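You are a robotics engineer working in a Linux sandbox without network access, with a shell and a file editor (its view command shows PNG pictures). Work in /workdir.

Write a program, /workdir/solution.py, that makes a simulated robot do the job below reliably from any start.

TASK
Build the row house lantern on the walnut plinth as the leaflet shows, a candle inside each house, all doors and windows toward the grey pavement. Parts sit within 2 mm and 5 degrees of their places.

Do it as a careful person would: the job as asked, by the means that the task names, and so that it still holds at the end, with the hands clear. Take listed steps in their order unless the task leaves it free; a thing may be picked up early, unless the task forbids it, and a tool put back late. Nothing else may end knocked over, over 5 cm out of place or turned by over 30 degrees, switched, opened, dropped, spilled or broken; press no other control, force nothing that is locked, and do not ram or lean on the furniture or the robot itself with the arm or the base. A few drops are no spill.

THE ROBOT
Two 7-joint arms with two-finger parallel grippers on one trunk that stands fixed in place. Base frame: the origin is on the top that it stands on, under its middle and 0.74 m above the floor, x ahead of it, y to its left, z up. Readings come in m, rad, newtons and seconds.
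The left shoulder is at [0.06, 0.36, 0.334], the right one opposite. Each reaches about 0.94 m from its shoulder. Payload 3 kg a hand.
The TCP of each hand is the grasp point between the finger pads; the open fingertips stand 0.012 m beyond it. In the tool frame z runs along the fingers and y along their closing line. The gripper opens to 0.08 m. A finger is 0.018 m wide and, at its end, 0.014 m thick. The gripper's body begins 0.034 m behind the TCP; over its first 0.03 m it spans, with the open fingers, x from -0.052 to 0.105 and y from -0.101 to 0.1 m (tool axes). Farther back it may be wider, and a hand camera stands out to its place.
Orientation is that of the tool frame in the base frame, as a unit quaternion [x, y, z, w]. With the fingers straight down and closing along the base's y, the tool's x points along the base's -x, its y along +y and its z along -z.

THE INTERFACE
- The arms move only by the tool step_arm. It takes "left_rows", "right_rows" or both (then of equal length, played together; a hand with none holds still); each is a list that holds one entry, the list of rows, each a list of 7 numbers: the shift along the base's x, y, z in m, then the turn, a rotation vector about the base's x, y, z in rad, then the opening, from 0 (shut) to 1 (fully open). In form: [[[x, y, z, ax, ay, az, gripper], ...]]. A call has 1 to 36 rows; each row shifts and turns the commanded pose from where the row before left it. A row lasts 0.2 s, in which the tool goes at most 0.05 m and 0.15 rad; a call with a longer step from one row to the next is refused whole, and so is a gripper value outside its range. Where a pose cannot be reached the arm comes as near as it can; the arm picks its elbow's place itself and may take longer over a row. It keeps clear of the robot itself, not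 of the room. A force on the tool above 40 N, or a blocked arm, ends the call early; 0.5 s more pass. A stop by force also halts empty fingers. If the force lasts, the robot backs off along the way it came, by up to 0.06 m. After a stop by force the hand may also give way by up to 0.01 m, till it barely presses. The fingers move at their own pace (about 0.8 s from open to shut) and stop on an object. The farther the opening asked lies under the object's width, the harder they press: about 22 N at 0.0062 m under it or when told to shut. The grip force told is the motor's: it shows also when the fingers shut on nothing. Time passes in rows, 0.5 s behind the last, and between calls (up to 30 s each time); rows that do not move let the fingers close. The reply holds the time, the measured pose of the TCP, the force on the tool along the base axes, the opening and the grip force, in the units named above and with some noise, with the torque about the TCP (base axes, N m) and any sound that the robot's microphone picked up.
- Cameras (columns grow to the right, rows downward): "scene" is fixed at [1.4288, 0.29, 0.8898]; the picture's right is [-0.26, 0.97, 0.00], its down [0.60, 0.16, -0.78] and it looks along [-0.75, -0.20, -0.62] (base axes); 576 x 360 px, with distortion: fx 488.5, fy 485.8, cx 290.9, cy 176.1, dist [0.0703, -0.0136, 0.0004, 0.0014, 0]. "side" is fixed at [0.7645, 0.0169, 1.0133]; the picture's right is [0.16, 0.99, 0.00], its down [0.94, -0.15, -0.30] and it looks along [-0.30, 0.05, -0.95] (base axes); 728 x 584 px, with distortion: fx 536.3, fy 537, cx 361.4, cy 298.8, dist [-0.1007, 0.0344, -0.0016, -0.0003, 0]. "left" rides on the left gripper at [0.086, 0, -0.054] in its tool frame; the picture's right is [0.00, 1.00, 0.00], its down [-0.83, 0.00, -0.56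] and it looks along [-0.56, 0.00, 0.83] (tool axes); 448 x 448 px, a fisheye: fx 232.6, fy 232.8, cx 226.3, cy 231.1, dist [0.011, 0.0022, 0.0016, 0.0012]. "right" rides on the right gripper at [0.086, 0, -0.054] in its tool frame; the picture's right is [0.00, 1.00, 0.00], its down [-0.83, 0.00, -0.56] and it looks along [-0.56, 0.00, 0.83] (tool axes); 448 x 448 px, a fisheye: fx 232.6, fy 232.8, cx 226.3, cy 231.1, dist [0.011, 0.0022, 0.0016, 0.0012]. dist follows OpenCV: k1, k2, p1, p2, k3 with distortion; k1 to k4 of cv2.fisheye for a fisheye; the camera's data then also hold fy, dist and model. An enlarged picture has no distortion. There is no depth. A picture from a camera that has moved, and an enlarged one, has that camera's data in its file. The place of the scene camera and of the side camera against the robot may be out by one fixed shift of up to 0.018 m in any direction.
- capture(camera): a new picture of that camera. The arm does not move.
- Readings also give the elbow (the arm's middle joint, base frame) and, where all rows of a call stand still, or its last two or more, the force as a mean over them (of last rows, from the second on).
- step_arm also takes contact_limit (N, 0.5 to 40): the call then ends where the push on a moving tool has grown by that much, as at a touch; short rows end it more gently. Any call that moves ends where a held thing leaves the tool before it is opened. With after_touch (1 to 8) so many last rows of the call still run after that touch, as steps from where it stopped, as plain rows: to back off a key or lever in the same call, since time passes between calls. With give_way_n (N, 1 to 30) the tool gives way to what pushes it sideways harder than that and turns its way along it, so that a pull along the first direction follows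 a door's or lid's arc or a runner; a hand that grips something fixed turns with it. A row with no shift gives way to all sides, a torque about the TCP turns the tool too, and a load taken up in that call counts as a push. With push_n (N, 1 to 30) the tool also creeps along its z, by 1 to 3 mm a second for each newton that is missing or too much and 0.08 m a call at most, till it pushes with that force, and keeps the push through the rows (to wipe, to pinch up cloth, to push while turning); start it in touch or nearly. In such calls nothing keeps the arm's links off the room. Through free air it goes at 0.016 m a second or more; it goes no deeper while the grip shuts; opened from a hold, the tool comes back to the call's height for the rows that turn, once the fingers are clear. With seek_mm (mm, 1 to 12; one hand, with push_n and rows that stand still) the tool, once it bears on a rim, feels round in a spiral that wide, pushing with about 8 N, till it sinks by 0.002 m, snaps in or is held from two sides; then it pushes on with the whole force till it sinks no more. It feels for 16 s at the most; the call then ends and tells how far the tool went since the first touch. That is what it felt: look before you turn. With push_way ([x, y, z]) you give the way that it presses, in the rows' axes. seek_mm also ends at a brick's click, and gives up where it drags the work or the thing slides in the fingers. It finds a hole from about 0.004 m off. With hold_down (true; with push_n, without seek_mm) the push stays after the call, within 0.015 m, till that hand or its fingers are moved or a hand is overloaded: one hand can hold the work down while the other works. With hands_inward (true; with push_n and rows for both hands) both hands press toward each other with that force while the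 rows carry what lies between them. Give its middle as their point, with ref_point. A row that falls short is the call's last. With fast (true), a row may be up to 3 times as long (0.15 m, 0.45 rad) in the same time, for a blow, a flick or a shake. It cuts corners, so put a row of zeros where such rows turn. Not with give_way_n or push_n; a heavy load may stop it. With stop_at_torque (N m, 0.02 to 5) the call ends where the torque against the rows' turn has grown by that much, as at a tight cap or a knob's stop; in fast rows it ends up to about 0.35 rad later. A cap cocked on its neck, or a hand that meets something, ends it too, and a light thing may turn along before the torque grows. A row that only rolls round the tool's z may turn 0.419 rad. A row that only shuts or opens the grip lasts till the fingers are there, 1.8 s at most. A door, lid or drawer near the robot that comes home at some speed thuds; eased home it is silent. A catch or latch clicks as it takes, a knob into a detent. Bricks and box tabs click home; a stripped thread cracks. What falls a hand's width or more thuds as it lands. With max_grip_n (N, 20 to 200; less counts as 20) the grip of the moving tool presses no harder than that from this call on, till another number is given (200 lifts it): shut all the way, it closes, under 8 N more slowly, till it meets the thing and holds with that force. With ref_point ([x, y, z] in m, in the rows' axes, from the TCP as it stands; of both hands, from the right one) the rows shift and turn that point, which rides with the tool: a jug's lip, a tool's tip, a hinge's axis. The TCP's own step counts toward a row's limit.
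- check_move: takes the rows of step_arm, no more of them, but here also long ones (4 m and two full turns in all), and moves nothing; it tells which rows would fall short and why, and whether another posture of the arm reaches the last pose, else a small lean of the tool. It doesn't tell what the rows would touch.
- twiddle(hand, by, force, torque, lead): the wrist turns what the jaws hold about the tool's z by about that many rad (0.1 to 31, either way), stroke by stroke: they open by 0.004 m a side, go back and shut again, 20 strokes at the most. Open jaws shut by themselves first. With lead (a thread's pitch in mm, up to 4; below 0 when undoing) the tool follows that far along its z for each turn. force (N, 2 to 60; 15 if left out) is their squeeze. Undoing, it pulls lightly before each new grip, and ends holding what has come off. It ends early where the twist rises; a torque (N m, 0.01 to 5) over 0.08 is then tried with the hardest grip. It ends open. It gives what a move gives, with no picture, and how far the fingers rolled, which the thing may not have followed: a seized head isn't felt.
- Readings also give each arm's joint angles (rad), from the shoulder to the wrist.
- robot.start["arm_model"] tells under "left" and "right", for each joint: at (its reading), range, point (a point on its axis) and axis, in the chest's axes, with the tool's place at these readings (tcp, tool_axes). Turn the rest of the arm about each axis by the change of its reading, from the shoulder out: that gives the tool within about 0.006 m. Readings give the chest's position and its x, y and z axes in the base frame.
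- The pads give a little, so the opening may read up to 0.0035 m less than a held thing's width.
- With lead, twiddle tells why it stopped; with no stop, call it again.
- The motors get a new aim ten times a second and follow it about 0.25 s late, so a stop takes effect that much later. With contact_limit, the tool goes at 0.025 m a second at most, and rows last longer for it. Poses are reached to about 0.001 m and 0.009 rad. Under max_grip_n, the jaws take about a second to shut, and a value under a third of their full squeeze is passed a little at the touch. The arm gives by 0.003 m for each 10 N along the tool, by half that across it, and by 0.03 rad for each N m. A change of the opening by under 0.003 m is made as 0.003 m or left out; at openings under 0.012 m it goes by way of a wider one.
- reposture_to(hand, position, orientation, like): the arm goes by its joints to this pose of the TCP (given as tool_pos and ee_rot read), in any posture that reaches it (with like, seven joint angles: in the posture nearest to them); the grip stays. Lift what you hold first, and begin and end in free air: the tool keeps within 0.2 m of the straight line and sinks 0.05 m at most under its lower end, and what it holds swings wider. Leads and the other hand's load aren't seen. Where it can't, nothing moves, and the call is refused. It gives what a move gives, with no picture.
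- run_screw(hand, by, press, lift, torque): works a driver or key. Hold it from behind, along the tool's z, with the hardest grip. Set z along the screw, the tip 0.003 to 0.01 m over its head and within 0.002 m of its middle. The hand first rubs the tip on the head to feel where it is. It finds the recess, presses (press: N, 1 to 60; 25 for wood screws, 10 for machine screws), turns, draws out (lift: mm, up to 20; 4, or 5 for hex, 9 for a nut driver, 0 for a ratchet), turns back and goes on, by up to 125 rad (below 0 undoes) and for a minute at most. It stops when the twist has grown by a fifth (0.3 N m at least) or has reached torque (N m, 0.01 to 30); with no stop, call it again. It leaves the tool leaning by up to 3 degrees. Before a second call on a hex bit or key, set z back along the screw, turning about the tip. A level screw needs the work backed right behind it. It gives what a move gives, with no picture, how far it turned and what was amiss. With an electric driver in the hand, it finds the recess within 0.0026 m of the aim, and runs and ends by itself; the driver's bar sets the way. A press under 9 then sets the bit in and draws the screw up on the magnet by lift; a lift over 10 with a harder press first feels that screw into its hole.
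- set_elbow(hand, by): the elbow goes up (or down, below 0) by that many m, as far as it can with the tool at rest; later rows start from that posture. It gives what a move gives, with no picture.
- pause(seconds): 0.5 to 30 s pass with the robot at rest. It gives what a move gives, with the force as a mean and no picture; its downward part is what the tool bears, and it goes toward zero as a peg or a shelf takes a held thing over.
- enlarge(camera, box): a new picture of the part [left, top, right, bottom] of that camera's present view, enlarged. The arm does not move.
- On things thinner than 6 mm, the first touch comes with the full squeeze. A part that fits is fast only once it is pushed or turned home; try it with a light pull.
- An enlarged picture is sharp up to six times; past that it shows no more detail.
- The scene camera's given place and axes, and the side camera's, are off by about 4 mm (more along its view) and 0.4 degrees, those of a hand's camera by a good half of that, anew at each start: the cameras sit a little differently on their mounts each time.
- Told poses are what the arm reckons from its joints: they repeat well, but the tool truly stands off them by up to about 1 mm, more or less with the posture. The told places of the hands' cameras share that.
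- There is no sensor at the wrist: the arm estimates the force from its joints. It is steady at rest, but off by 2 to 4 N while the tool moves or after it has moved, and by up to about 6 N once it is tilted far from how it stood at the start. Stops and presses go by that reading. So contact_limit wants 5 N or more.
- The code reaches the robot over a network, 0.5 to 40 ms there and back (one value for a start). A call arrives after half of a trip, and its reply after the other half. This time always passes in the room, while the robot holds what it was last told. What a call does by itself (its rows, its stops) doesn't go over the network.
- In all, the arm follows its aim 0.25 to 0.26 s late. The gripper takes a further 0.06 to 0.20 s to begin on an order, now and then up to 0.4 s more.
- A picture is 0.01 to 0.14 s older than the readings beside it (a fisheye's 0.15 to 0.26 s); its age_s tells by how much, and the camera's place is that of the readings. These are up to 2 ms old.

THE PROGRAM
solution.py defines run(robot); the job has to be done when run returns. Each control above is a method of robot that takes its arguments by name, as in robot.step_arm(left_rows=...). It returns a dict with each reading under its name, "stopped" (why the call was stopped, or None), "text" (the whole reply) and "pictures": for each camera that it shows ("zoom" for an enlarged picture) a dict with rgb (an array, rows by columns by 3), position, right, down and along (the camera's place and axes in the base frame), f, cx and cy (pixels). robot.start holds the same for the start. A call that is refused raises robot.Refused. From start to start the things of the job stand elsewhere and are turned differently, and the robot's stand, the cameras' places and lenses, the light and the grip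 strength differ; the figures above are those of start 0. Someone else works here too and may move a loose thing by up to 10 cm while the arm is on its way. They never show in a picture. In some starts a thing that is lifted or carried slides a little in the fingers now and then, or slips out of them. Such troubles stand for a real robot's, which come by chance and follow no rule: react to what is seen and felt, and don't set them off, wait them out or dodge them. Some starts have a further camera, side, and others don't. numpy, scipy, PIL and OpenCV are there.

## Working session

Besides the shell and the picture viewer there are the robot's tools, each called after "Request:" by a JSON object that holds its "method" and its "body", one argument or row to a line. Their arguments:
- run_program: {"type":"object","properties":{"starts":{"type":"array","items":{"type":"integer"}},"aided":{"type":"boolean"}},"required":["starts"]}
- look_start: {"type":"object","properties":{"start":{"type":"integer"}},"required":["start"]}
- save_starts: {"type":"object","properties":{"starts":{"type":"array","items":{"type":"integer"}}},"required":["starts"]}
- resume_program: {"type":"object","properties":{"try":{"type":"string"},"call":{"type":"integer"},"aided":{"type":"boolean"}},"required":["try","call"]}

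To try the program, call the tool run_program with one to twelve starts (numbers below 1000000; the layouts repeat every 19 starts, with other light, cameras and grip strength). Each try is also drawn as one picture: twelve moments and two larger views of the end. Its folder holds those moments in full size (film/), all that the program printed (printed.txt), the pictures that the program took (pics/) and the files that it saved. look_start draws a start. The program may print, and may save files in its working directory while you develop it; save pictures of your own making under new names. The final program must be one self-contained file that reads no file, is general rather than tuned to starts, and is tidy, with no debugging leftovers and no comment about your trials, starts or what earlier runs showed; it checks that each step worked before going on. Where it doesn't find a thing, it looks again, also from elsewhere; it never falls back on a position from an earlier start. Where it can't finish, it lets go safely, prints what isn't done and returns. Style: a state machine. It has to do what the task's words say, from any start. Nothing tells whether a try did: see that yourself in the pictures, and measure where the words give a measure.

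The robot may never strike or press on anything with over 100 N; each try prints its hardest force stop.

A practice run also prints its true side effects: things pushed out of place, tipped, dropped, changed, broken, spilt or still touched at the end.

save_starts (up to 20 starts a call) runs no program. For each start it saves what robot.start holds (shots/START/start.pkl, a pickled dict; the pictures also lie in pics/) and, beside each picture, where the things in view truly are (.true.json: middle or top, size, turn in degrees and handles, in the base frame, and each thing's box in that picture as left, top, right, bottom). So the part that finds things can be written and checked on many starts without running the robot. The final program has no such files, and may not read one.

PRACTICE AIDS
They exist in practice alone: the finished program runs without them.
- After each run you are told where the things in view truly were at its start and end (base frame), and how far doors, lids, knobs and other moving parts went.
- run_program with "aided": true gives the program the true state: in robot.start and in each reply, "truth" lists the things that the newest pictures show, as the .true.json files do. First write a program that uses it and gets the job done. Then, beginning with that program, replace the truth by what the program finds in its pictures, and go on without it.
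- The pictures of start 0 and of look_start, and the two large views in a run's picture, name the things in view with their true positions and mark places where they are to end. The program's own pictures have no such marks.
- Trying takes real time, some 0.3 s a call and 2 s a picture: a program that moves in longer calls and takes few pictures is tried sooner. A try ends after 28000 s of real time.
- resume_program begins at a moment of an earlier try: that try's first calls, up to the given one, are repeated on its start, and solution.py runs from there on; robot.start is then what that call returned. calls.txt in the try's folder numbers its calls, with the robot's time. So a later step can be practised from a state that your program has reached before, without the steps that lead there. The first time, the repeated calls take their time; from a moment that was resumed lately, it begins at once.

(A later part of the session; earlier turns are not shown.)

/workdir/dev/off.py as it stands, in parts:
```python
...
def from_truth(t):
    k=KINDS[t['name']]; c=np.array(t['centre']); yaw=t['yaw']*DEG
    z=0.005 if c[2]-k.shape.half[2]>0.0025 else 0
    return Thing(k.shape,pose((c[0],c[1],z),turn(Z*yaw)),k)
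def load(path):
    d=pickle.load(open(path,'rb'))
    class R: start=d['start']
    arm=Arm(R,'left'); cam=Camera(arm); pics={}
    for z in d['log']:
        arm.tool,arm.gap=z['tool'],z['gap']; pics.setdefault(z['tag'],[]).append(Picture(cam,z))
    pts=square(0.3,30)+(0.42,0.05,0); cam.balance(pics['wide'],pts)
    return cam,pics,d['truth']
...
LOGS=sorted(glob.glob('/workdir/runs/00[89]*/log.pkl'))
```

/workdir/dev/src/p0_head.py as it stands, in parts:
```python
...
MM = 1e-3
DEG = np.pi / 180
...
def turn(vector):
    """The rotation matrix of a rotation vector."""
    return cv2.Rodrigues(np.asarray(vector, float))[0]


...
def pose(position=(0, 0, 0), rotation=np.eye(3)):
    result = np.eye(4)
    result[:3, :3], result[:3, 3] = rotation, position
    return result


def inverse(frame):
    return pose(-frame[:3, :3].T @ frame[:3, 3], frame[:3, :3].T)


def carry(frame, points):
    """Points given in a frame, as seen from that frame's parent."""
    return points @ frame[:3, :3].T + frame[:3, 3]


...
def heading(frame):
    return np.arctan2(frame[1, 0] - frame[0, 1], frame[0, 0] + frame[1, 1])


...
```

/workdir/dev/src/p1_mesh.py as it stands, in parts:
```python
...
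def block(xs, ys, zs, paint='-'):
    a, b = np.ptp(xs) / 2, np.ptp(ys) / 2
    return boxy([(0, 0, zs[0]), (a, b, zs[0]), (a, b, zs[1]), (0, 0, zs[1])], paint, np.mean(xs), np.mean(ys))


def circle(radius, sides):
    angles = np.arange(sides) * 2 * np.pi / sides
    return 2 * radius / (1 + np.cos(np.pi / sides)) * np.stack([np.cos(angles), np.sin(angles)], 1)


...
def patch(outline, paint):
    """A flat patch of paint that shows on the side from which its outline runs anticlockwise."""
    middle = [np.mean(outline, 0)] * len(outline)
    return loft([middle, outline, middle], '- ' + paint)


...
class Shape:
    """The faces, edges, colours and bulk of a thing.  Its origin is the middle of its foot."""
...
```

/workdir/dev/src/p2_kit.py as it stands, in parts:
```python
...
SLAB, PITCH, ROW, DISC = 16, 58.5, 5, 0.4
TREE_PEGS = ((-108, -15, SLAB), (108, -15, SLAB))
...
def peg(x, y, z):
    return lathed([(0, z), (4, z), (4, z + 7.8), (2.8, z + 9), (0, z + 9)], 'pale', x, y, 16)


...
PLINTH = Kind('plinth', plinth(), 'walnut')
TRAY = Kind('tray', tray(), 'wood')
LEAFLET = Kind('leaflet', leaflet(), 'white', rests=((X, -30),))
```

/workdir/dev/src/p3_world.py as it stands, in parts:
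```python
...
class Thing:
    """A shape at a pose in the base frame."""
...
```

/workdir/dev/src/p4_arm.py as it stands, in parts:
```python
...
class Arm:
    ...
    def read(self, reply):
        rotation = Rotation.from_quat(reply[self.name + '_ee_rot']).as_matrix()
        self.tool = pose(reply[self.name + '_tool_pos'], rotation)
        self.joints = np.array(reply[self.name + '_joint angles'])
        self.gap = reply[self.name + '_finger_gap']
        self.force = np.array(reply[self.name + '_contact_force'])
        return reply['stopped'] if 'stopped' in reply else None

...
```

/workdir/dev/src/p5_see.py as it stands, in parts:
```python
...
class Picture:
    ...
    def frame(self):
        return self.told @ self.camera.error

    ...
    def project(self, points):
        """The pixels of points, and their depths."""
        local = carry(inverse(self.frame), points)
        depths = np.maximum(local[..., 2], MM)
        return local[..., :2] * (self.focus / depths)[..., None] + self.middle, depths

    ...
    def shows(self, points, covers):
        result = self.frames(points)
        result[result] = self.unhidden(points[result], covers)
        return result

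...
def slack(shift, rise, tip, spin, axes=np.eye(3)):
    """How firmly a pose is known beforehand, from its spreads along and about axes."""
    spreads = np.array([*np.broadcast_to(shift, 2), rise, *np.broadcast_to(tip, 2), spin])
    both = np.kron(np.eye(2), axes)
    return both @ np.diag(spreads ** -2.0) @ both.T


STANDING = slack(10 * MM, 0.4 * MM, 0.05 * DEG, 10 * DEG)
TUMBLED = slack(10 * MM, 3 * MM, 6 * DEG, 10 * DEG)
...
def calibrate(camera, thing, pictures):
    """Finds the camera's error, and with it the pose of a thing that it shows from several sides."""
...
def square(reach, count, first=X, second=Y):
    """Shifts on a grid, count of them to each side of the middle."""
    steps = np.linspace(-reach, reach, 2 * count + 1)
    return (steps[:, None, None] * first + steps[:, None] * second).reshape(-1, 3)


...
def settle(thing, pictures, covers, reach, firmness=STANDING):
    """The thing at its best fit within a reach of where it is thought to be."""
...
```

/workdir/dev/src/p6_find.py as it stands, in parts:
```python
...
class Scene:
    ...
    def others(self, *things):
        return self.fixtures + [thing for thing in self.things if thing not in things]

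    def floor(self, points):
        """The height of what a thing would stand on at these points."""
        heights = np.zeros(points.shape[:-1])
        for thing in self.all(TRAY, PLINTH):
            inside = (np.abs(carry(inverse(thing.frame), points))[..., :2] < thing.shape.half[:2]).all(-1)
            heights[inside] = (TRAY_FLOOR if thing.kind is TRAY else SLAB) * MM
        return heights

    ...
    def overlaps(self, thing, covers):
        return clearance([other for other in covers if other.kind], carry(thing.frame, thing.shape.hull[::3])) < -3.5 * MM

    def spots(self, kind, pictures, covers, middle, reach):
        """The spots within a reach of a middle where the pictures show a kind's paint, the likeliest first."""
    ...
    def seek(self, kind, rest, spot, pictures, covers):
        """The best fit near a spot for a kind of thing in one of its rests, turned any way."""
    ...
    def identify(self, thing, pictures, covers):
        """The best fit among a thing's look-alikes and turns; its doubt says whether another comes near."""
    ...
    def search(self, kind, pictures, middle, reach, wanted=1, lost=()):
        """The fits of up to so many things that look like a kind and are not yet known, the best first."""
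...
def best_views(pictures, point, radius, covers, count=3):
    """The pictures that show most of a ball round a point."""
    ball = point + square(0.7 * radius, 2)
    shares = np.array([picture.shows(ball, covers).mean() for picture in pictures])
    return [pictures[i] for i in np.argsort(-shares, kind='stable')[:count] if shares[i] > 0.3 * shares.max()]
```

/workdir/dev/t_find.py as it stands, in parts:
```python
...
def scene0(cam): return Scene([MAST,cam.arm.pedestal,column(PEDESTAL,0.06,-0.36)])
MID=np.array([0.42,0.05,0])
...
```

```bash
cd /workdir; cat dev/src/p6_find.py; cat dev/off.py dev/t_find.py dev/t_find2.py dev/x_survey.py dev/build.py dev/mont2.py
```

```text
# ---------------------------------------------------------------- finding things

class Scene:
    """All that is known to stand on the table."""

    def __init__(self, fixtures):
        self.fixtures, self.things = fixtures, []

    def all(self, *kinds):
        return [thing for thing in self.things if thing.kind in kinds]

    def others(self, *things):
        return self.fixtures + [thing for thing in self.things if thing not in things]

    def floor(self, points):
        """The height of what a thing would stand on at these points."""
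        heights = np.zeros(points.shape[:-1])
        for thing in self.all(TRAY, PLINTH):
            inside = (np.abs(carry(inverse(thing.frame), points))[..., :2] < thing.shape.half[:2]).all(-1)
            heights[inside] = (TRAY_FLOOR if thing.kind is TRAY else SLAB) * MM
        return heights

    def resting(self, kind, rotation, spot):
        """A thing of a kind that lies in this turn with its middle over a spot."""
        height = self.floor(spot) - (kind.shape.vertices @ rotation[2]).min()
        return Thing(kind.shape, pose([*(spot - rotation @ kind.shape.centre)[:2], height], rotation), kind)

    def overlaps(self, thing, covers):
        return clearance([other for other in covers if other.kind], carry(thing.frame, thing.shape.hull[::3])) < -3.5 * MM

    def spots(self, kind, pictures, covers, middle, reach):
        """The spots within a reach of a middle where the pictures show a kind's paint, the likeliest first."""
        step = max(4 * MM, kind.shape.radius / 12)
        count = int(reach / step)
        grid = square(count * step, count) + (*middle[:2], 4 * MM + kind.shape.half[2] * (0.5 if kind is LEAFLET else 1.2))
        votes, views = np.zeros((2, len(grid)), np.float32)
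        for picture in pictures:
            shown = picture.shows(grid, covers)
            if shown.any():
                votes[shown] += sample(picture.painted(kind.paint), picture.project(grid[shown])[0])
                views[shown] += 1
        blur = 0.55 * kind.shape.half[:2].max() / step
        heat = cv2.GaussianBlur((votes / np.maximum(views, 1)).reshape(2 * count + 1, -1), (0, 0), blur)
        peaks = np.flatnonzero((heat == cv2.dilate(heat, np.ones((5, 5)))) & (heat > 0.1))
        return grid[peaks[np.argsort(-heat.flat[peaks])]]

    def seek(self, kind, rest, spot, pictures, covers):
        """The best fit near a spot for a kind of thing in one of its rests, turned any way."""
        size, upright = kind.shape.radius, rest is kind.rests[0]
        steps = 1 if kind.spun and upright else 40 if size > 0.1 else 36 if upright else 24
        angles = np.arange(steps) * 2 * np.pi / steps
        angles = angles[angles < np.pi] if upright and kind.pads else angles
        reach = max(0.6 * size, 16 * MM)
        shifts = square(reach, 7)
        shifts[:, 2] = self.floor(spot + shifts) - self.floor(spot)
        frames = [self.resting(kind, turn(angle * Z) @ rest, spot).frame for angle in angles]
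        thing = sweep(Thing(kind.shape, frames[0], kind), frames, shifts, pictures, covers, reach / 11)
        return self.readings([kind], [0], thing, pictures, covers, reach / 5)[0]

    def readings(self, kinds, angles, thing, pictures, covers, reach=3 * MM):
        """The fits of a thing when read as each kind and turned by each angle, the best first."""
        fits = []
        for kind, angle in itertools.product(kinds, angles):
            rival = self.resting(kind, thing.frame[:3, :3] @ turn(angle * Z), thing.centre)
            firmness = STANDING if kind is LEAFLET or lean(rival.frame) < 2 * DEG else TUMBLED
            fits.append(Fit.of(settle(rival, pictures, covers, reach, firmness), pictures, covers))
        return sorted(fits, key=lambda fit: -fit.evidence)

    def identify(self, thing, pictures, covers):
        """The best fit among a thing's look-alikes and turns; its doubt says whether another comes near."""
        kind = thing.kind
        if kind.spun or kind is LEAFLET:
            return Fit.of(thing, pictures, covers)
        angles = np.arange(4) * np.pi / 2
        best, *rivals = self.readings(look_alikes(kind), angles[:2] if kind is TRAY else angles, thing, pictures, covers)
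        best.lead = best.evidence - rivals[0].evidence
        return best

    def search(self, kind, pictures, middle, reach, wanted=1, lost=()):
        """The fits of up to so many things that look like a kind and are not yet known, the best first."""
        covers, found = self.others(*lost), []
        spots = self.spots(kind, pictures, covers, middle, reach)[:wanted + 3]
        for rests in (kind.rests[:1], kind.rests[1:]):
            for spot in spots:
                sure = [fit.thing for fit in found if fit.edges > SURE]
                if len(sure) >= wanted or not rests:
                    break
                if any(length((thing.centre - spot)[:2]) < thing.shape.half[:2].min() for thing in sure):
                    continue
                views = best_views(pictures, spot, kind.shape.radius, covers)
                fits = [self.seek(kind, rest, spot, views, covers + sure) for rest in rests]
                fit = self.identify(max(fits, key=lambda fit: fit.evidence).thing, views, covers + sure)
                if fit.edges > LIKELY and fit.paint > 0.2 and not self.overlaps(fit.thing, covers):
                    found.append(fit)
        best = []
        for fit in sorted(found, key=lambda fit: -fit.edges):
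            if len(best) < wanted and not self.overlaps(fit.thing, [other.thing for other in best]):
                best.append(fit)
        return best


SURE, LIKELY = 0.55, 0.35


def look_alikes(kind):
    storeys = [GROUND.get(kind.paint), UPPER.get(kind.paint)]
    return storeys if kind in storeys else [kind]


def best_views(pictures, point, radius, covers, count=3):
    """The pictures that show most of a ball round a point."""
    ball = point + square(0.7 * radius, 2)
    shares = np.array([picture.shows(ball, covers).mean() for picture in pictures])
    return [pictures[i] for i in np.argsort(-shares, kind='stable')[:count] if shares[i] > 0.3 * shares.max()]
"""offline: rebuild Picture objects from a log.pkl"""
from util import *
import sys,time
_loadsample=None
for f in sorted(glob.glob('/workdir/dev/src/p[0-6]*.py')): exec(compile(open(f).read(),f,'exec'))
KINDS={'walnut plinth':PLINTH,'battery candle':CANDLE,'chimney pot':CHIMNEY,'gable roof piece':GABLE,'flat roof piece':FLAT,'mansard roof piece':MANSARD,'model tree':TREE}
for c in COLOURS: KINDS[c+' ground floor piece']=GROUND[c]; KINDS[c+' upper floor piece']=UPPER[c]
def from_truth(t):
    k=KINDS[t['name']]; c=np.array(t['centre']); yaw=t['yaw']*DEG
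    z=0.005 if c[2]-k.shape.half[2]>0.0025 else 0
    return Thing(k.shape,pose((c[0],c[1],z),turn(Z*yaw)),k)
def load(path):
    d=pickle.load(open(path,'rb'))
    class R: start=d['start']
    arm=Arm(R,'left'); cam=Camera(arm); pics={}
    for z in d['log']:
        arm.tool,arm.gap=z['tool'],z['gap']; pics.setdefault(z['tag'],[]).append(Picture(cam,z))
    pts=square(0.3,30)+(0.42,0.05,0); cam.balance(pics['wide'],pts)
    return cam,pics,d['truth']
def draw(pic,things,z=1,covers=None):
    im=cv2.resize(np.clip(pic.balanced,0,255).astype(np.uint8),None,fx=z,fy=z)
    for t in things:
        o=Outline.of(t,pic,(lambda p:pic.frames(p)) if t in pic.hand else (lambda p:pic.shows(p,[c for c in (things if covers is None else covers) if c is not t and c not in pic.hand])))
        for u in (pic.project(o.points)[0]+.5)*z-.5: cv2.circle(im,tuple(int(round(v*8)) for v in u),5,(0,255,255),-1,cv2.LINE_AA,3)
    return im[::-1,::-1]
LOGS=sorted(glob.glob('/workdir/runs/00[89]*/log.pkl'))
from off import *
def scene0(cam): return Scene([MAST,cam.arm.pedestal,column(PEDESTAL,0.06,-0.36)])
MID=np.array([0.42,0.05,0])
def big(cam,pics,verbose=True):
    S=scene0(cam)
    for k,n in((PLINTH,1),(TRAY,2),(LEAFLET,1)):
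        t0=time.time(); F=S.search(k,pics['wide'],MID,0.5,n)
        for f in F:
            S.things.append(f.thing)
            if verbose: print('  ',k.name,(f.thing.frame[:3,3]*1e3).round(),round(heading(f.thing.frame)/DEG,1),'e%.2f p%.2f seen%.2f lead%.3f t%.1f'%(f.edges,f.paint,f.seen,f.lead,time.time()-t0))
        if k is PLINTH: f.thing.frame=calibrate(cam,f.thing,pics['plinth']).frame
    return S
if __name__=='__main__':
    ims=[]
    for path in LOGS:
        cam,pics,tr=load(path); print(path[14:26],[(t['centre'],t['yaw']) for t in tr if 'plinth' in t['name']])
        S=big(cam,pics); ims+=[draw(p,S.things) for p in pics['wide'][1:3]]
    save('/tmp/a.png',grid(ims,4))
from t_find import *
ORDER=[(GROUND['teal'],3),(GROUND['yellow'],2),(GROUND['red'],2),(TREE,2),(CANDLE,3),(FLAT,1),(GABLE,1),(MANSARD,1),(CHIMNEY,2)]
ims=[]
for path in [LOGS[int(i)] for i in sys.argv[1:]]:
    cam,pics,tr=load(path); print(path[14:26]); t0=time.time()
    S=big(cam,pics); T=[from_truth(t) for t in tr]
    for k,n in ORDER:
        t1=time.time(); F=S.search(k,pics['tile'],MID,0.5,n); line=''
        for f in F:
            S.things.append(f.thing); t=min(T,key=lambda t:length(t.centre-f.thing.centre)); d=length((t.frame-f.thing.frame)[:3,3])*1e3
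            dy=wrapped(heading(t.frame)-heading(f.thing.frame))/DEG*(not k.spun)
            line+=' | %s%s d%.1f y%.0f e%.2f p%.2f l%.0f'%('' if t.kind is f.thing.kind or k is TREE else 'WRONG ', 'LYING' if lean(f.thing.frame)>.1 else '',d if k is not TREE else 0,dy,f.edges,f.paint,min(999,f.lead*1e3))
        print('  ',k.paint,'MISSING' if len(F)<n else '','%.1fs'%(time.time()-t1),line)
    for t in S.all(TRAY):
        cov=S.others(t); v=best_views(pics['tile'],t.centre,.17,cov,6); f=S.identify(settle(t,v,cov,6*MM),v,cov); res={}
        for p in v:
            o=Outline.of(f.thing,p,lambda x:p.shows(x,cov)); off,w=o.offsets(p,2*MM); loc=carry(inverse(f.thing.frame),o.points); ac=o.across@f.thing.frame[:3,:3]
            for l,a,x,ww in zip(loc,ac,off,w):
                ax=int(abs(l[1])>.1229)
                if abs(a[ax])>.5 and ww>.3*w.max(): res.setdefault((ax,l[2]>.005),[]).append(x/a[ax]*np.sign(l[ax]))
        print('   tray',(f.thing.frame[:3,3]*1e3).round(),round(heading(f.thing.frame)/DEG),'e%.2f l%.0f'%(f.edges,f.lead*1e3),{(k[0],int(k[1])):round(float(np.median(v))*1e3,1) for k,v in sorted(res.items())})
    print('  total %.0f'%(time.time()-t0))
import pickle,time
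class Cam:
    def __init__(s,arm):
        s.arm=arm; d=arm.robot.start['pictures'][arm.name]; s.d=d
        s.mount=inverse(arm.tool)@pose(d['position'],np.stack([d['right'],d['down'],d['along']],1)); s.log=[]
    def view(s,target,az,slope,dist):
        R=hand_turn(az,34*DEG-slope); e=pose(rotation=R)@s.mount
        return pose(target-dist*e[:3,2]-e[:3,3],R)
    def shot(s,du,dv,half,tag):
        c=(s.d['cx']+du,s.d['cy']+dv)
        z=s.arm.robot.enlarge(camera=s.arm.name,box=[int(c[0]-half),int(c[1]-half),int(c[0]+half),int(c[1]+half)])['pictures']['zoom']
        s.log.append(dict(z,tool=s.arm.tool,gap=s.arm.gap,tag=tag))
def run(robot):
    L,R=Arm(robot,'left'),Arm(robot,'right'); C=Cam(L)
    t0=time.time()
    R.rise(0.42); R.stand(-110*DEG); L.rise(0.42)
    things=[UNSEEN,MAST,R.pedestal,L.pedestal]
    def go(target,azs,slope,dist):
        for az in azs:
            v=C.view(target,az,slope,dist); r=L.route(L.joints,L.tool,v,things,0.08)
            if r:
                L.drive(r[0]); e=(L.tool[:3,3]-v[:3,3])*1e3; L.settle(); e2=(L.tool[:3,3]-v[:3,3])*1e3
                return True
        print('no view')
    for a in np.array([2,-24,-50,-76])*DEG:
        tg=L.base+0.48*np.array([np.cos(a),np.sin(a),0])
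        if go(tg,a+np.array([0,-30,30,-60,60,90,120])*DEG,22*DEG,0.5):
            C.shot(0,0,148,'wide'); [C.shot(u,v,68,'tile') for u in(-58,58) for v in(-86,32)]
    P=[t for t in robot.start['truth'] if 'plinth' in t['name']][0]; tg=np.array(P['centre'])
    things[0]=fixture([block((-1500,1500),(-1500,1500),(-200,100))])
    for az,sl,d in((-50,40,0.3),(40,10,0.22),(130,30,0.3),(-140,30,0.2)):
        if go(tg,[az*DEG],sl*DEG,d): C.shot(0,-10,110,'plinth')
    pickle.dump(dict(log=C.log,truth=robot.start['truth'],start={k:v for k,v in robot.start.items() if k!='text'}),open('log.pkl','wb'))
    print('done',time.time()-t0)
import sys,glob
parts=sys.argv[1:] or sorted(glob.glob('/workdir/dev/src/p*.py'))
open('/workdir/solution.py','w').write('\n\n\n'.join(open(p).read().strip('\n') for p in parts)+'\n')
from util import *
import sys
d=pickle.load(open(glob.glob(f'/workdir/runs/{sys.argv[1]}*/log.pkl')[0],'rb'))
L=d['log']; L=eval('L['+sys.argv[2]+']') if len(sys.argv)>2 else L
save('/tmp/a.png',grid([p['rgb'][::-1,::-1] for p in L],int(sys.argv[3]) if len(sys.argv)>3 else 4))
```

```bash
cd /workdir/dev; python3 mont2.py 009_start8 0:20 5; python3 -c "
from PIL import Image; im=Image.open('/tmp/a.png'); print(im.size)"
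```

```text
(2240, 1792)
```

View /tmp/a.png

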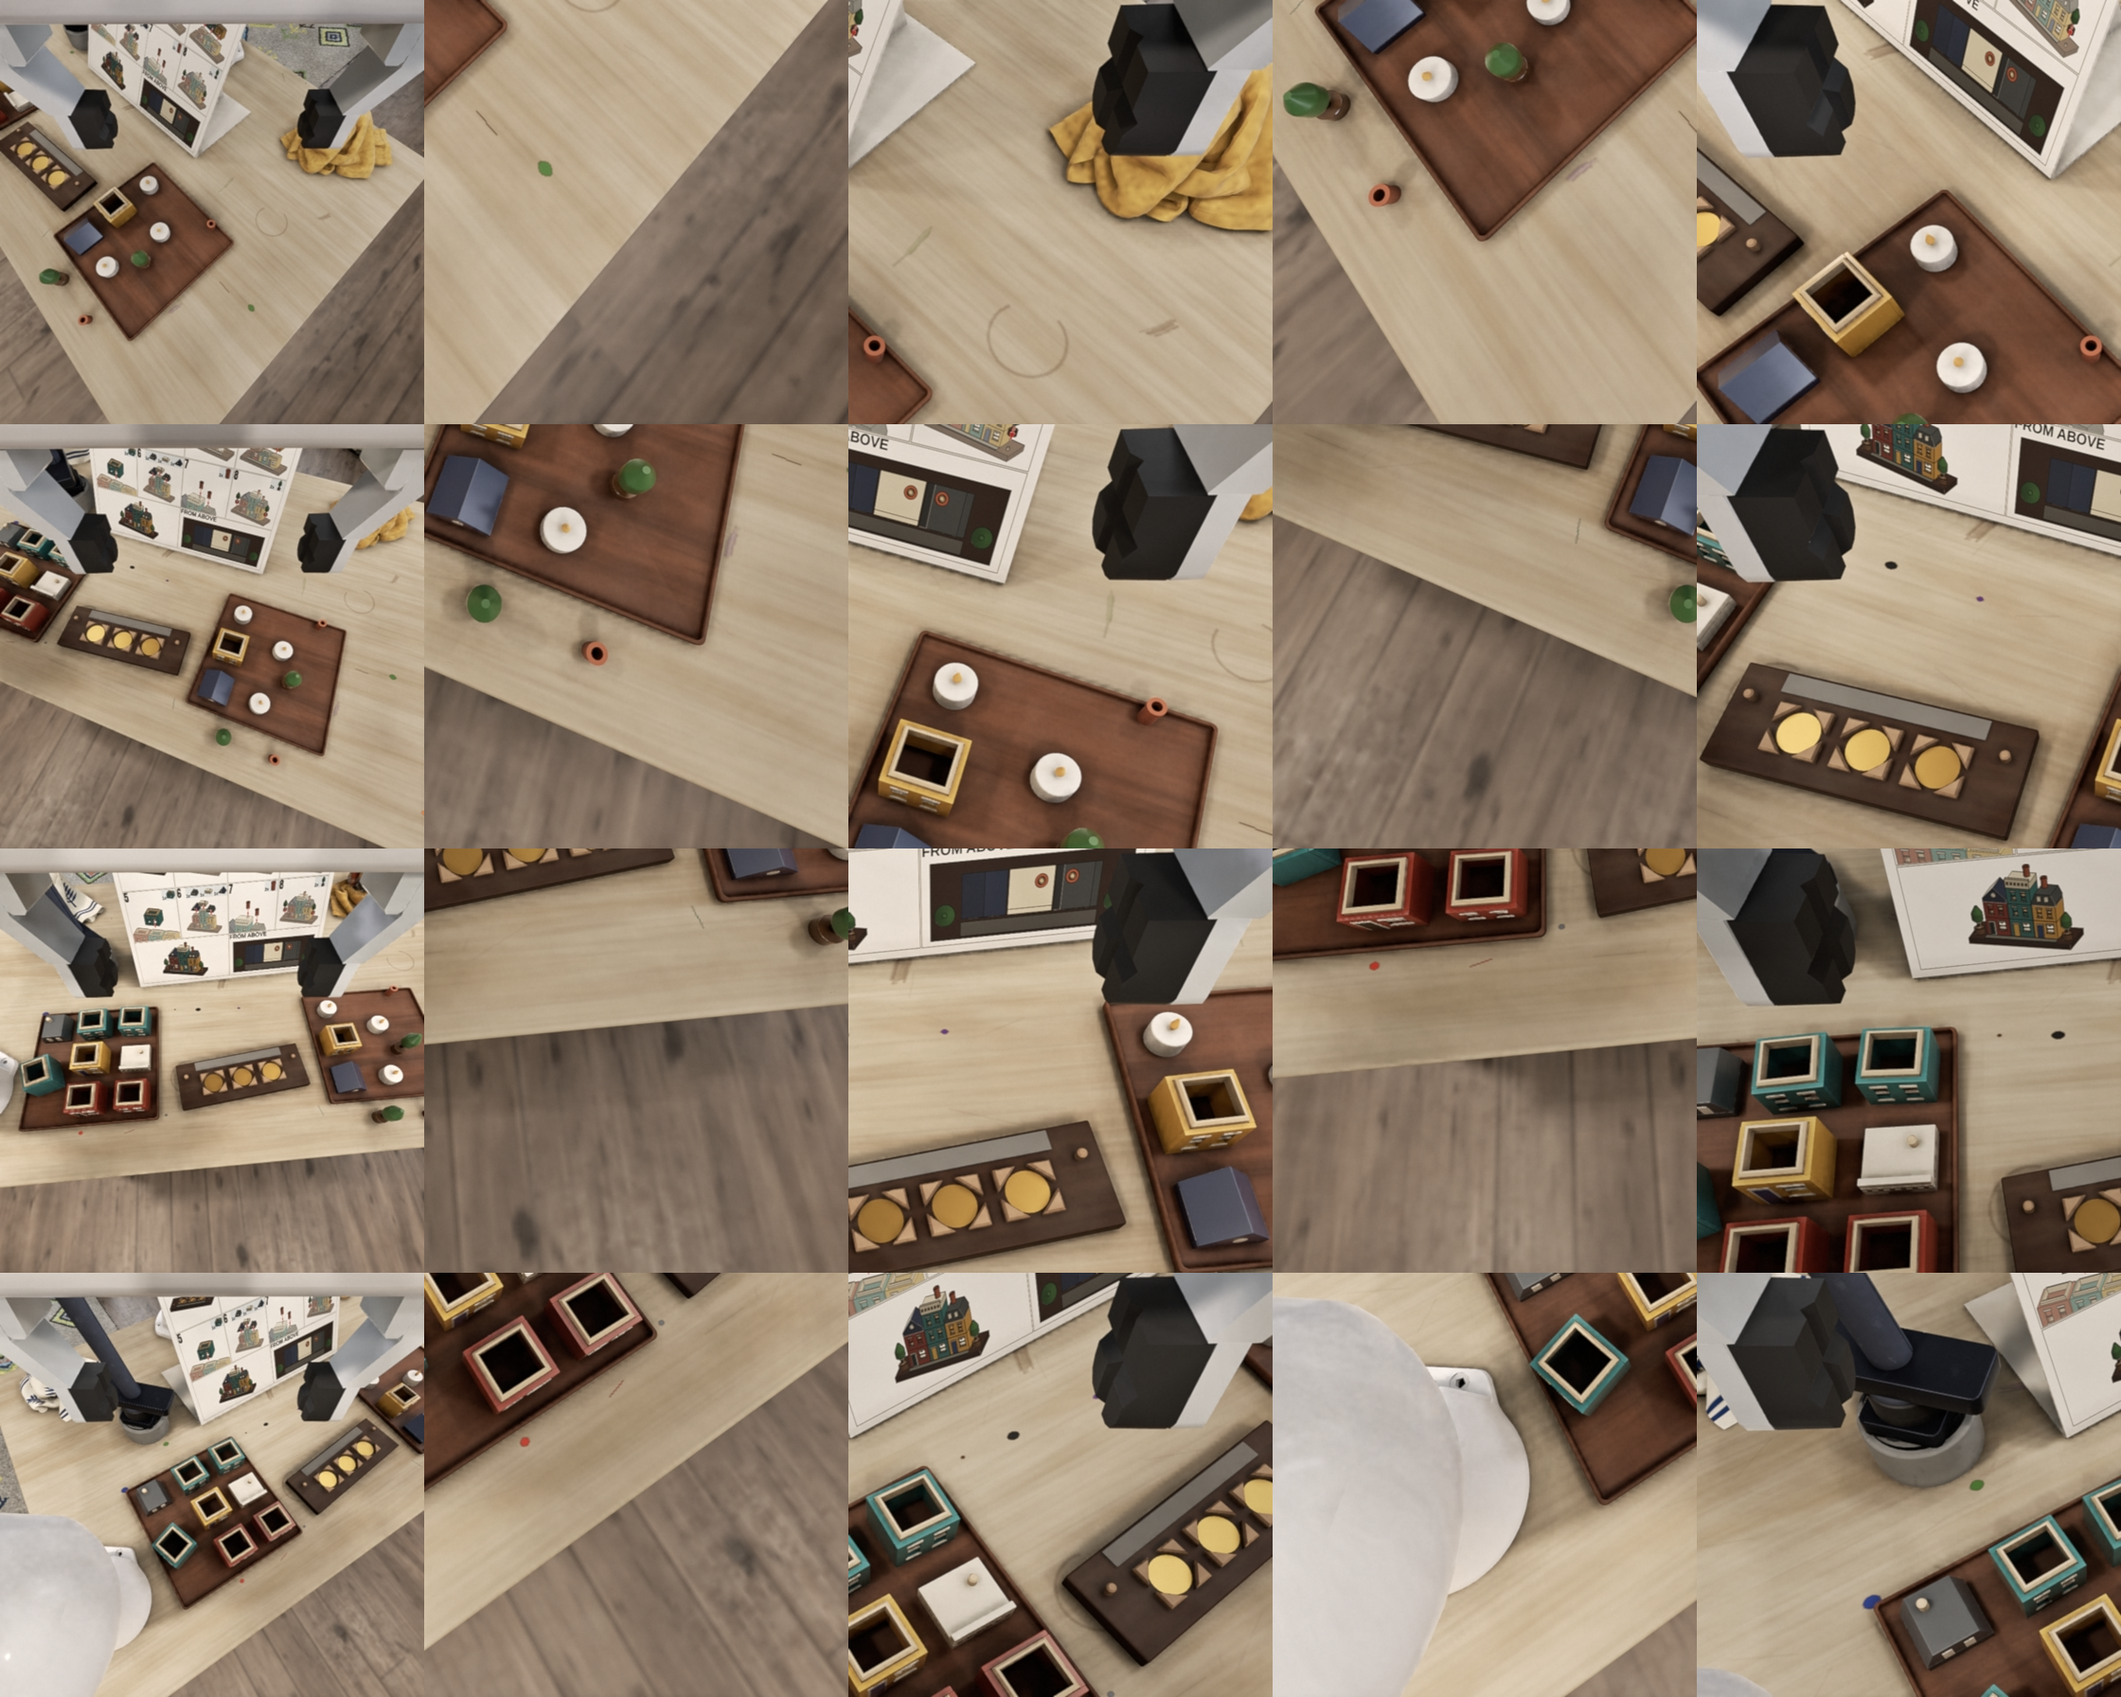

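```bash
cd /workdir/dev; python3 - <<'E'
import re
p='src/p5_see.py'; s=open(p).read()
s=s.replace("STANDING = slack(10 * MM, 0.4 * MM, 0.05 * DEG, 10 * DEG)","STANDING = slack(10 * MM, 0.01 * MM, 0.005 * DEG, 10 * DEG)")
open(p,'w').write(s)
p='src/p6_find.py'; s=open(p).read()
s=s.replace("height = self.floor(spot) - (kind","height = self.floor(spot) * bool(kind.pads) - (kind")
s=s.replace("shifts[:, 2] = self.floor(spot + shifts) - self.floor(spot)","shifts[:, 2] = (self.floor(spot + shifts) - self.floor(spot)) * bool(kind.pads)")
open(p,'w').write(s)
E
cat > t_big.py <<'E'
from t_find import *
for path in LOGS:
    cam,pics,tr=load(path); print(path[14:26]); S=scene0(cam)
    f=S.search(PLINTH,pics['wide'],MID,0.5,1)[0]; S.things.append(calibrate(cam,f.thing,pics['plinth']))
    cov=S.others()
    for sp in S.spots(TRAY,pics['wide'],cov,MID,.5)[:5]:
        t0=time.time(); v=best_views(pics['wide'],sp,.17,cov); f=S.identify(S.seek(TRAY,TRAY.rests[0],sp,v,cov).thing,v,cov)
        print('  ',(sp*1e3).round(),len(v),(f.thing.centre*1e3).round(),round(heading(f.thing.frame)/DEG),'e%.2f p%.2f s%.2f'%(f.edges,f.paint,f.seen),S.overlaps(f.thing,cov),'%.1fs'%(time.time()-t0))
E
python3 t_big.py
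```

```text
008_start15/
   [611. 270.  11.] 3 [602. 246.   6.] 45 e0.70 p0.72 s3.02 False 0.5s
   [ 214. -244.   11.] 2 [ 190. -163.    6.] 45 e0.70 p0.16 s2.35 False 0.4s
009_start10/
   [626. 270.  11.] 3 [605. 243.   6.] 45 e0.63 p0.77 s3.30 False 0.5s
   [ 214. -200.   11.] 3 [ 189. -166.    6.] 45 e0.65 p0.37 s2.66 False 0.5s
009_start13/
   [611. 285.  11.] 3 [601. 246.   6.] 45 e0.68 p0.67 s3.42 False 0.6s
   [ 244. -200.   11.] 3 [ 189. -164.    6.] -135 e0.57 p0.17 s2.77 False 0.6s
009_start24/
   [626. 270.  11.] 3 [600. 252.   6.] -135 e0.48 p0.60 s3.33 False 0.6s
   [ 214. -185.   11.] 3 [ 194. -154.    6.] -131 e0.58 p0.42 s2.70 False 0.6s
009_start3/l
   [611. 270.  11.] 3 [602. 246.   6.] -135 e0.67 p0.65 s3.43 False 0.5s
   [ 170. -170.   11.] 3 [ 180. -155.    6.] 47 e0.63 p0.51 s2.96 False 0.5s
009_start8/l
   [626. 285.  11.] 3 [603. 247.   6.] -135 e0.74 p0.60 s3.36 False 0.5s
   [ 214. -229.   11.] 3 [ 193. -164.    6.] 45 e0.72 p0.25 s2.67 False 0.6s
```

```bash
cd /workdir/dev; cat > t_off.py <<'E'
from t_find import *
for path in LOGS:
    cam,pics,tr=load(path); print(path[14:26]); S=scene0(cam)
    f=S.search(PLINTH,pics['wide'],MID,0.5,1)[0]; P=calibrate(cam,f.thing,pics['plinth']); S.things.append(P)
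    T=[from_truth(t) for t in tr if 'plinth' not in t['name'] and t.get('tilt',0)<10]
    print('  cam',(cam.error[:3,3]*1e3).round(1),(cv2.Rodrigues(cam.error[:3,:3])[0].ravel()/DEG).round(2),round(cam.scale,4))
    for i,p in enumerate(pics['tile']):
        line=[]
        for t in T:
            cov=S.others()+[o for o in T if o is not t]
            if p.shows(t.centre+square(t.shape.radius*.8,2),cov).mean()>.8:
                g=settle(t,[p],cov,8*MM); f=Fit.of(g,[p],cov); line.append('%s%s %.2f'%(t.kind.paint[:2],tuple(int(v) for v in((g.frame-t.frame)[:2,3]*1e3).round()),f.edges))
        if line: print('  ',i//4,i%4,' '.join(line).replace(', ',','))
E
python3 t_off.py
```

```text
008_start15/
  cam [-2.1 -1.8 -1.6] [-0.02  0.02  0.05] 0.9969
   0 1 na(-1,-2) 0.69 wh(-1,-1) 0.83 cl(-1,-2) 0.62 wh(-1,-1) 0.83 ye(-1,-2) 0.73
   0 2 na(-1,0) 0.65 wh(-1,2) 0.83 cl(-1,1) 0.65 wh(0,1) 0.81 ye(-1,1) 0.66
   1 0 na(0,1) 0.61
   1 1 re(-1,-1) 0.58 re(-1,0) 0.60 wh(-2,0) 0.54 ye(-2,0) 0.59
   1 2 re(0,0) 0.63 te(-1,0) 0.64 te(-1,0) 0.65 wh(-1,0) 0.66 ye(-1,0) 0.63
   1 3 te(-1,0) 0.65 sl(-2,0) 0.69
009_start10/
  cam [ 1.1  3.6 -0.5] [0.24 0.58 0.35] 0.9982
   0 1 wh(4,-3) 0.71
   0 2 cl(1,-2) 0.69 wh(1,-3) 0.69
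   0 3 wh(2,-1) 0.82 na(1,-2) 0.55 ye(2,-2) 0.68 cl(3,-1) 0.64
   1 0 na(1,-3) 0.71 cl(1,-3) 0.75 wh(1,-4) 0.75
   1 1 wh(2,-3) 0.82 ye(2,-4) 0.68 cl(3,-4) 0.66
   2 1 ye(-1,-8) 0.60
   2 2 re(-1,-3) 0.66 re(-1,-2) 0.61
   2 3 te(1,-3) 0.60 te(0,-3) 0.63 wh(-1,-3) 0.57 ye(-1,-2) 0.69
   3 0 re(-3,-3) 0.64 re(-2,-4) 0.73 ye(-2,-3) 0.70
   3 1 te(-2,-5) 0.65 wh(-3,-4) 0.63
   3 2 te(-2,-3) 0.70
   3 3 te(-1,-3) 0.67 sl(-2,-3) 0.71
009_start13/
  cam [-0.4 -3.1  0.6] [-0.18  0.28  0.17] 0.9944
   0 2 wh(-2,-3) 0.70 cl(-3,-3) 0.56 wh(-1,-3) 0.72
   0 3 wh(-4,-2) 0.75 na(-2,-3) 0.55 ye(-2,-3) 0.61 cl(-2,-2) 0.60
   1 0 na(-2,-1) 0.65 wh(-1,-1) 0.81 cl(-1,-1) 0.71 wh(0,-1) 0.76
   1 1 wh(-2,1) 0.78 ye(-1,-1) 0.63 cl(-1,0) 0.60
   2 1 wh(0,2) 0.78 na(0,-1) 0.51 ye(1,0) 0.59 cl(1,1) 0.58
   2 2 re(-4,-1) 0.55 re(-2,-1) 0.56
   2 3 te(-3,0) 0.55 te(-4,0) 0.55 wh(-3,0) 0.50 ye(-3,0) 0.55
   3 0 re(-1,-1) 0.69 re(0,-1) 0.65
   3 1 te(-1,0) 0.60 wh(-2,0) 0.61
   3 2 te(-2,0) 0.65
   3 3 te(-1,0) 0.62 sl(-2,1) 0.65
009_start24/
  cam [ 0.3  2.9 -2.9] [0.28 0.03 0.02] 0.9992
   0 1 cl(3,0) 0.60
   0 2 wh(3,0) 0.69
   0 3 wh(3,1) 0.81 na(3,2) 0.55 wh(3,1) 0.81 cl(4,0) 0.59 ye(4,1) 0.64
   1 0 na(2,-1) 0.67 wh(3,0) 0.75
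   1 1 wh(2,-1) 0.82 wh(3,-1) 0.82 cl(3,-2) 0.62 ye(3,-1) 0.63 cl(3,-2) 0.57
   2 1 na(1,-2) 0.53 ye(2,-3) 0.58
   2 2 ye(2,-1) 0.55
   2 3 re(2,-2) 0.58 te(3,-2) 0.56 te(4,-2) 0.55 wh(3,-1) 0.53
   3 0 re(2,-2) 0.67 ye(1,-2) 0.62
   3 1 re(1,-3) 0.63 te(1,-3) 0.60 wh(1,-2) 0.63
   3 3 te(2,-3) 0.61 sl(2,-2) 0.71
009_start3/l
  cam [-1.3 -4.1 -0.8] [-0.27 -0.04  0.02] 0.9947
   0 1 wh(-2,0) 0.75
   0 2 wh(-2,-2) 0.82 cl(-2,-2) 0.72
   0 3 wh(-3,-1) 0.80 na(-3,-2) 0.57 cl(-2,-1) 0.63 ye(-2,-2) 0.64
   1 0 na(-1,-1) 0.69 wh(0,-1) 0.81 cl(0,0) 0.59
   1 1 wh(-1,1) 0.79 cl(0,0) 0.53 wh(0,2) 0.67 ye(0,-1) 0.65
   2 1 wh(1,3) 0.80 na(0,-1) 0.53 cl(1,2) 0.47 ye(1,1) 0.62
   2 2 ye(-3,-1) 0.63
   2 3 re(-2,0) 0.57 te(-3,1) 0.59 te(-4,1) 0.56 wh(-2,1) 0.51
   3 0 re(0,-1) 0.68 ye(-1,-1) 0.56
   3 1 te(0,1) 0.64 wh(0,1) 0.63
   3 3 te(-1,1) 0.62 sl(-1,2) 0.67
009_start8/l
  cam [-1.   1.7 -1.8] [-0.1  -0.19 -0.14] 0.9974
   0 1 cl(1,0) 0.65
   0 2 wh(1,0) 0.86 cl(2,1) 0.70
   0 3 wh(1,0) 0.82 na(2,0) 0.64 wh(2,0) 0.82 cl(1,0) 0.64 ye(3,0) 0.68
   1 0 na(1,0) 0.69 wh(1,0) 0.81 cl(2,1) 0.74
   1 1 wh(1,0) 0.80 wh(1,1) 0.82 cl(1,1) 0.56 ye(2,-1) 0.67
   2 1 wh(0,2) 0.83 na(0,1) 0.61 ye(1,0) 0.64
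   2 2 re(3,-2) 0.60 re(2,-1) 0.61
   2 3 te(2,-2) 0.60 te(3,-2) 0.61 wh(1,-1) 0.56 ye(2,-1) 0.63
   3 0 re(2,-1) 0.67 re(2,0) 0.67
   3 1 te(1,-1) 0.65 wh(1,0) 0.65
   3 3 te(2,-1) 0.67 sl(1,-1) 0.72
```

```bash
cd /workdir/dev; cat > t_off2.py <<'E'
from t_find import *
for path in LOGS:
  for mode in (0,1,2):
    cam,pics,tr=load(path); S=scene0(cam)
    f=S.search(PLINTH,pics['wide'],MID,0.5,1)[0]
    pts=carry(f.thing.frame,PLINTH.shape.hull[::20])
    more=[[],[p for p in pics['wide'] if p.shows(pts,S.others()).mean()>.6],[p for p in pics['tile'] if p.shows(pts,S.others()).mean()>.6]][mode]
    P=calibrate(cam,f.thing,pics['plinth']+more); S.things.append(P)
    T=[from_truth(t) for t in tr if 'plinth' not in t['name'] and t.get('tilt',0)<10]
    Pt=[from_truth(t) for t in tr if 'plinth' in t['name']][0]
    st={}
    for i,p in enumerate(pics['tile']):
        for t in T:
            cov=S.others()+[o for o in T if o is not t]
            if p.shows(t.centre+square(t.shape.radius*.8,2),cov).mean()>.8:
                g=settle(t,[p],cov,8*MM); st.setdefault(i//4,[]).append((g.frame-t.frame)[:2,3]*1e3)
    print(path[18:26],len(more),(cam.error[:3,3]*1e3).round(1),(cv2.Rodrigues(cam.error[:3,:3])[0].ravel()/DEG).round(2),round(cam.scale,4),'P',((P.frame-Pt.frame)[:3,3]*1e3).round(1),[tuple(float(x) for x in np.median(v,0).round(1)) for v in st.values()])
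E
python3 t_off2.py
```

```text
start15/ 0 [-2.1 -1.8 -1.6] [-0.02  0.02  0.05] 0.9969 P [ 0.6 -0.6  0.1] [(-0.9, -0.4), (-1.1, 0.3)]
start15/ 3 [-1.9 -1.4 -2.1] [ 0.1  -0.01  0.01] 0.9985 P [ 0.4 -0.3  0. ] [(-0.1, -0.4), (-0.4, 0.0)]
start15/ 3 [-2.3 -1.6 -2. ] [0.07 0.07 0.01] 0.9986 P [ 0.4 -0.4  0. ] [(-0.3, -0.5), (-0.7, -0.2)]
start10/ 0 [ 1.1  3.6 -0.5] [0.24 0.58 0.35] 0.9982 P [-0.4  0.1 -0. ] [(2.1, -2.0), (1.3, -3.6), (-0.7, -2.9), (-2.1, -3.3)]
start10/ 4 [2.8 3.2 1. ] [0.02 0.12 0.18] 0.9882 P [-0.4 -0.5  0.1] [(0.9, -0.4), (1.4, -0.6), (0.3, -1.1), (-0.2, -1.8)]
start10/ 3 [4.1 2.6 0.2] [-0.11 -0.07  0.07] 0.9929 P [-0.1 -0.1  0. ] [(0.3, 0.5), (0.7, -0.0), (0.8, -0.4), (-0.1, -1.2)]
start13/ 0 [-0.4 -3.1  0.6] [-0.18  0.28  0.17] 0.9944 P [-0.5 -0.9  0.1] [(-2.1, -2.6), (-1.2, -1.1), (-2.5, -0.1), (-1.1, 0.2)]
start13/ 3 [-0.1 -2.4  1.2] [0.08 0.21 0.04] 0.9917 P [-0.5 -0.9  0. ] [(-0.3, -2.2), (0.2, -1.0), (-1.5, -1.3), (-0.3, -1.1)]
start13/ 3 [-0.3 -2.9  0.8] [-0.05  0.26 -0.  ] 0.9942 P [-0.5 -0.9  0.1] [(-0.8, -2.2), (-0.5, -1.0), (-1.9, -1.0), (-0.6, -0.5)]
start24/ 0 [ 0.3  2.9 -2.9] [0.28 0.03 0.02] 0.9992 P [ 0.8  0.4 -0.1] [(3.1, 0.5), (2.7, -0.9), (2.5, -1.8), (1.4, -2.5)]
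start24/ 4 [ 0.1  1.8 -1.7] [-0.02  0.06  0.08] 0.9927 P [ 1.1 -0.2 -0. ] [(1.6, -0.1), (1.6, -0.1), (1.1, -0.4), (1.0, -0.8)]
start24/ 3 [ 0.1  0.9 -1.3] [-0.19  0.1   0.01] 0.9909 P [ 1.   0.1 -0. ] [(1.2, -0.5), (0.8, 0.2), (0.7, -0.3), (0.4, -0.4)]
start3/l 0 [-1.3 -4.1 -0.8] [-0.27 -0.04  0.02] 0.9947 P [-0.9  0.1  0.1] [(-1.8, -1.6), (-0.1, -0.4), (-2.2, 1.0), (-0.5, 0.8)]
start3/l 4 [-1.1 -3.8 -1.2] [-0.12 -0.09 -0.24] 0.9966 P [-0.8 -0.1  0.1] [(-0.5, -0.7), (0.3, 0.0), (-0.6, -0.2), (0.1, -0.2)]
start3/l 3 [-2.  -3.8 -0.1] [-0.15  0.1  -0.18] 0.9915 P [-0.9 -0.1  0.1] [(-0.8, -1.7), (-0.1, -0.3), (-1.7, -0.4), (-0.6, 0.0)]
start8/l 0 [-1.   1.7 -1.8] [-0.1  -0.19 -0.14] 0.9974 P [ 1.2 -0.8 -0. ] [(1.6, 0.2), (1.3, 0.4), (1.7, -1.2), (1.4, -1.2)]
start8/l 4 [-1.1  1.4 -1.3] [-0.1  -0.16  0.12] 0.994 P [ 1.4 -0.8 -0.1] [(1.3, -0.6), (2.0, -0.4), (1.2, -1.0), (1.3, -1.2)]
start8/l 3 [-1.5  1.5 -1. ] [-0.11 -0.07  0.08] 0.9917 P [ 1.3 -0.7 -0.1] [(1.4, -1.4), (1.7, -0.5), (0.5, -1.5), (0.8, -1.2)]
```

```bash
cd /workdir/dev; cat > t_cal2.py <<'E'
from t_find import *
from scipy.optimize import least_squares
for path in LOGS:
    cam,pics,tr=load(path); S=scene0(cam)
    f=S.search(PLINTH,pics['wide'],MID,0.5,1)[0]
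    pts=carry(f.thing.frame,PLINTH.shape.hull[::20])
    P=calibrate(cam,f.thing,pics['plinth']+[p for p in pics['tile'] if p.shows(pts,S.others()).mean()>.6]); S.things.append(P)
    T=[from_truth(t) for t in tr if 'plinth' not in t['name'] and t.get('tilt',0)<10]
    Pt=[from_truth(t) for t in tr if 'plinth' in t['name']][0]
    # point features of the plinth: discs and pegs
    class K: spun=True
    disc=Shape([patch([(a,b,0) for a,b in circle(17.5,24)],'yellow')],1*MM,[block((-1,1),(-1,1),(-2,0))]); pg=Shape([peg(0,0,0)],1*MM)
    T+=[Thing(disc,Pt.frame@pose((x*MM,ROW*MM,(SLAB+DISC)*MM)),K) for x in(-PITCH,0,PITCH)]+[Thing(pg,Pt.frame@pose(np.array(w)*MM),K) for w in TREE_PEGS]
    obs=[]
    for i,p in enumerate(pics['tile']+pics['plinth']):
        for j,t in enumerate(T):
            cov=S.fixtures+S.all(LEAFLET)+[o for o in T if o is not t and o.kind is not K]
            if p.shows(t.centre+square(t.shape.radius*.8,2),cov).mean()>.9:
                g=settle(t,[p],cov,4*MM); 
                if Fit.of(g,[p],cov).edges>.45:
                    c=g.frame[:3,3]+Z*g.shape.half[2]*1.5; obs.append((i//4 if i<len(pics['tile']) else 10+i-len(pics['tile']),j,p,p.project(c)[0],t.frame[:3,3]+Z*g.shape.half[2]*1.5))
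    def res(x):
        E=pose(x[:3]*MM,turn(x[3:6]*DEG)); so=x[7:7+14*6].reshape(14,6); to=x[7+14*6:].reshape(-1,3); r=[]
        for s,j,p,px,c in obs:
            l=carry(inverse(p.told@E@pose(so[s,:3]*MM,turn(so[s,3:]*DEG))),c+to[j]*MM); r+=list((l[:2]/l[2]*p.told_focus*(1+x[6]/100)+p.middle-px)*l[2]/p.told_focus/MM/.25)
        return np.concatenate([r,x[:3]/3,x[3:6]/.3,[x[6]/2],(so/[.5,.5,.5,.03,.03,.03]).ravel(),(to/[.4,.4,.2]).ravel()])
    o=least_squares(res,np.zeros(7+84+3*len(T)),loss='soft_l1'); x=o.x; C=np.linalg.inv(o.jac.T@o.jac); sd=np.sqrt(np.diag(C))
    print(path[18:26],len(obs),'mine',(cam.error[:3,3]*1e3).round(1),(cv2.Rodrigues(cam.error[:3,:3])[0].ravel()/DEG).round(2),round(cam.scale*100-100,2),'| truth',x[:3].round(1),x[3:6].round(2),x[6].round(2),'sd',sd[:7].round(2),'rms',np.sqrt(np.mean(o.fun[:2*len(obs)]**2)).round(2))
E
python3 t_cal2.py
```

```text
start15/ 53 mine [-2.3 -1.6 -2. ] [0.07 0.07 0.01] -0.14 | truth [-2.2 -1.1 -1. ] [0.12 0.03 0.02] 0.11 sd [0.45 0.57 1.25 0.08 0.06 0.03 0.31] rms 0.35
start10/ 62 mine [4.1 2.6 0.2] [-0.11 -0.07  0.07] -0.71 | truth [ 2.4  2.4 -2.8] [-0.24  0.15  0.06] -0.11 sd [0.37 0.49 0.75 0.07 0.05 0.03 0.19] rms 0.37
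start13/ 61 mine [-0.3 -2.9  0.8] [-0.05  0.26 -0.  ] -0.58 | truth [-0.6 -1.7  0.7] [ 0.11  0.21 -0.1 ] -0.0 sd [0.39 0.51 0.72 0.07 0.05 0.03 0.19] rms 0.44
start24/ 63 mine [ 0.1  0.9 -1.3] [-0.19  0.1   0.01] -0.91 | truth [-0.1  1.3 -4.3] [-0.22  0.13  0.08] 0.1 sd [0.38 0.46 0.83 0.06 0.04 0.03 0.21] rms 0.38
start3/l 58 mine [-2.  -3.8 -0.1] [-0.15  0.1  -0.18] -0.85 | truth [-1.8 -3.  -0.6] [-0.03  0.01 -0.25] -0.07 sd [0.38 0.48 0.84 0.07 0.05 0.03 0.21] rms 0.41
start8/l 64 mine [-1.5  1.5 -1. ] [-0.11 -0.07  0.08] -0.83 | truth [-1.6  1.3 -2.3] [-0.27 -0.05  0.15] 0.08 sd [0.39 0.55 0.81 0.08 0.05 0.03 0.21] rms 0.34
```

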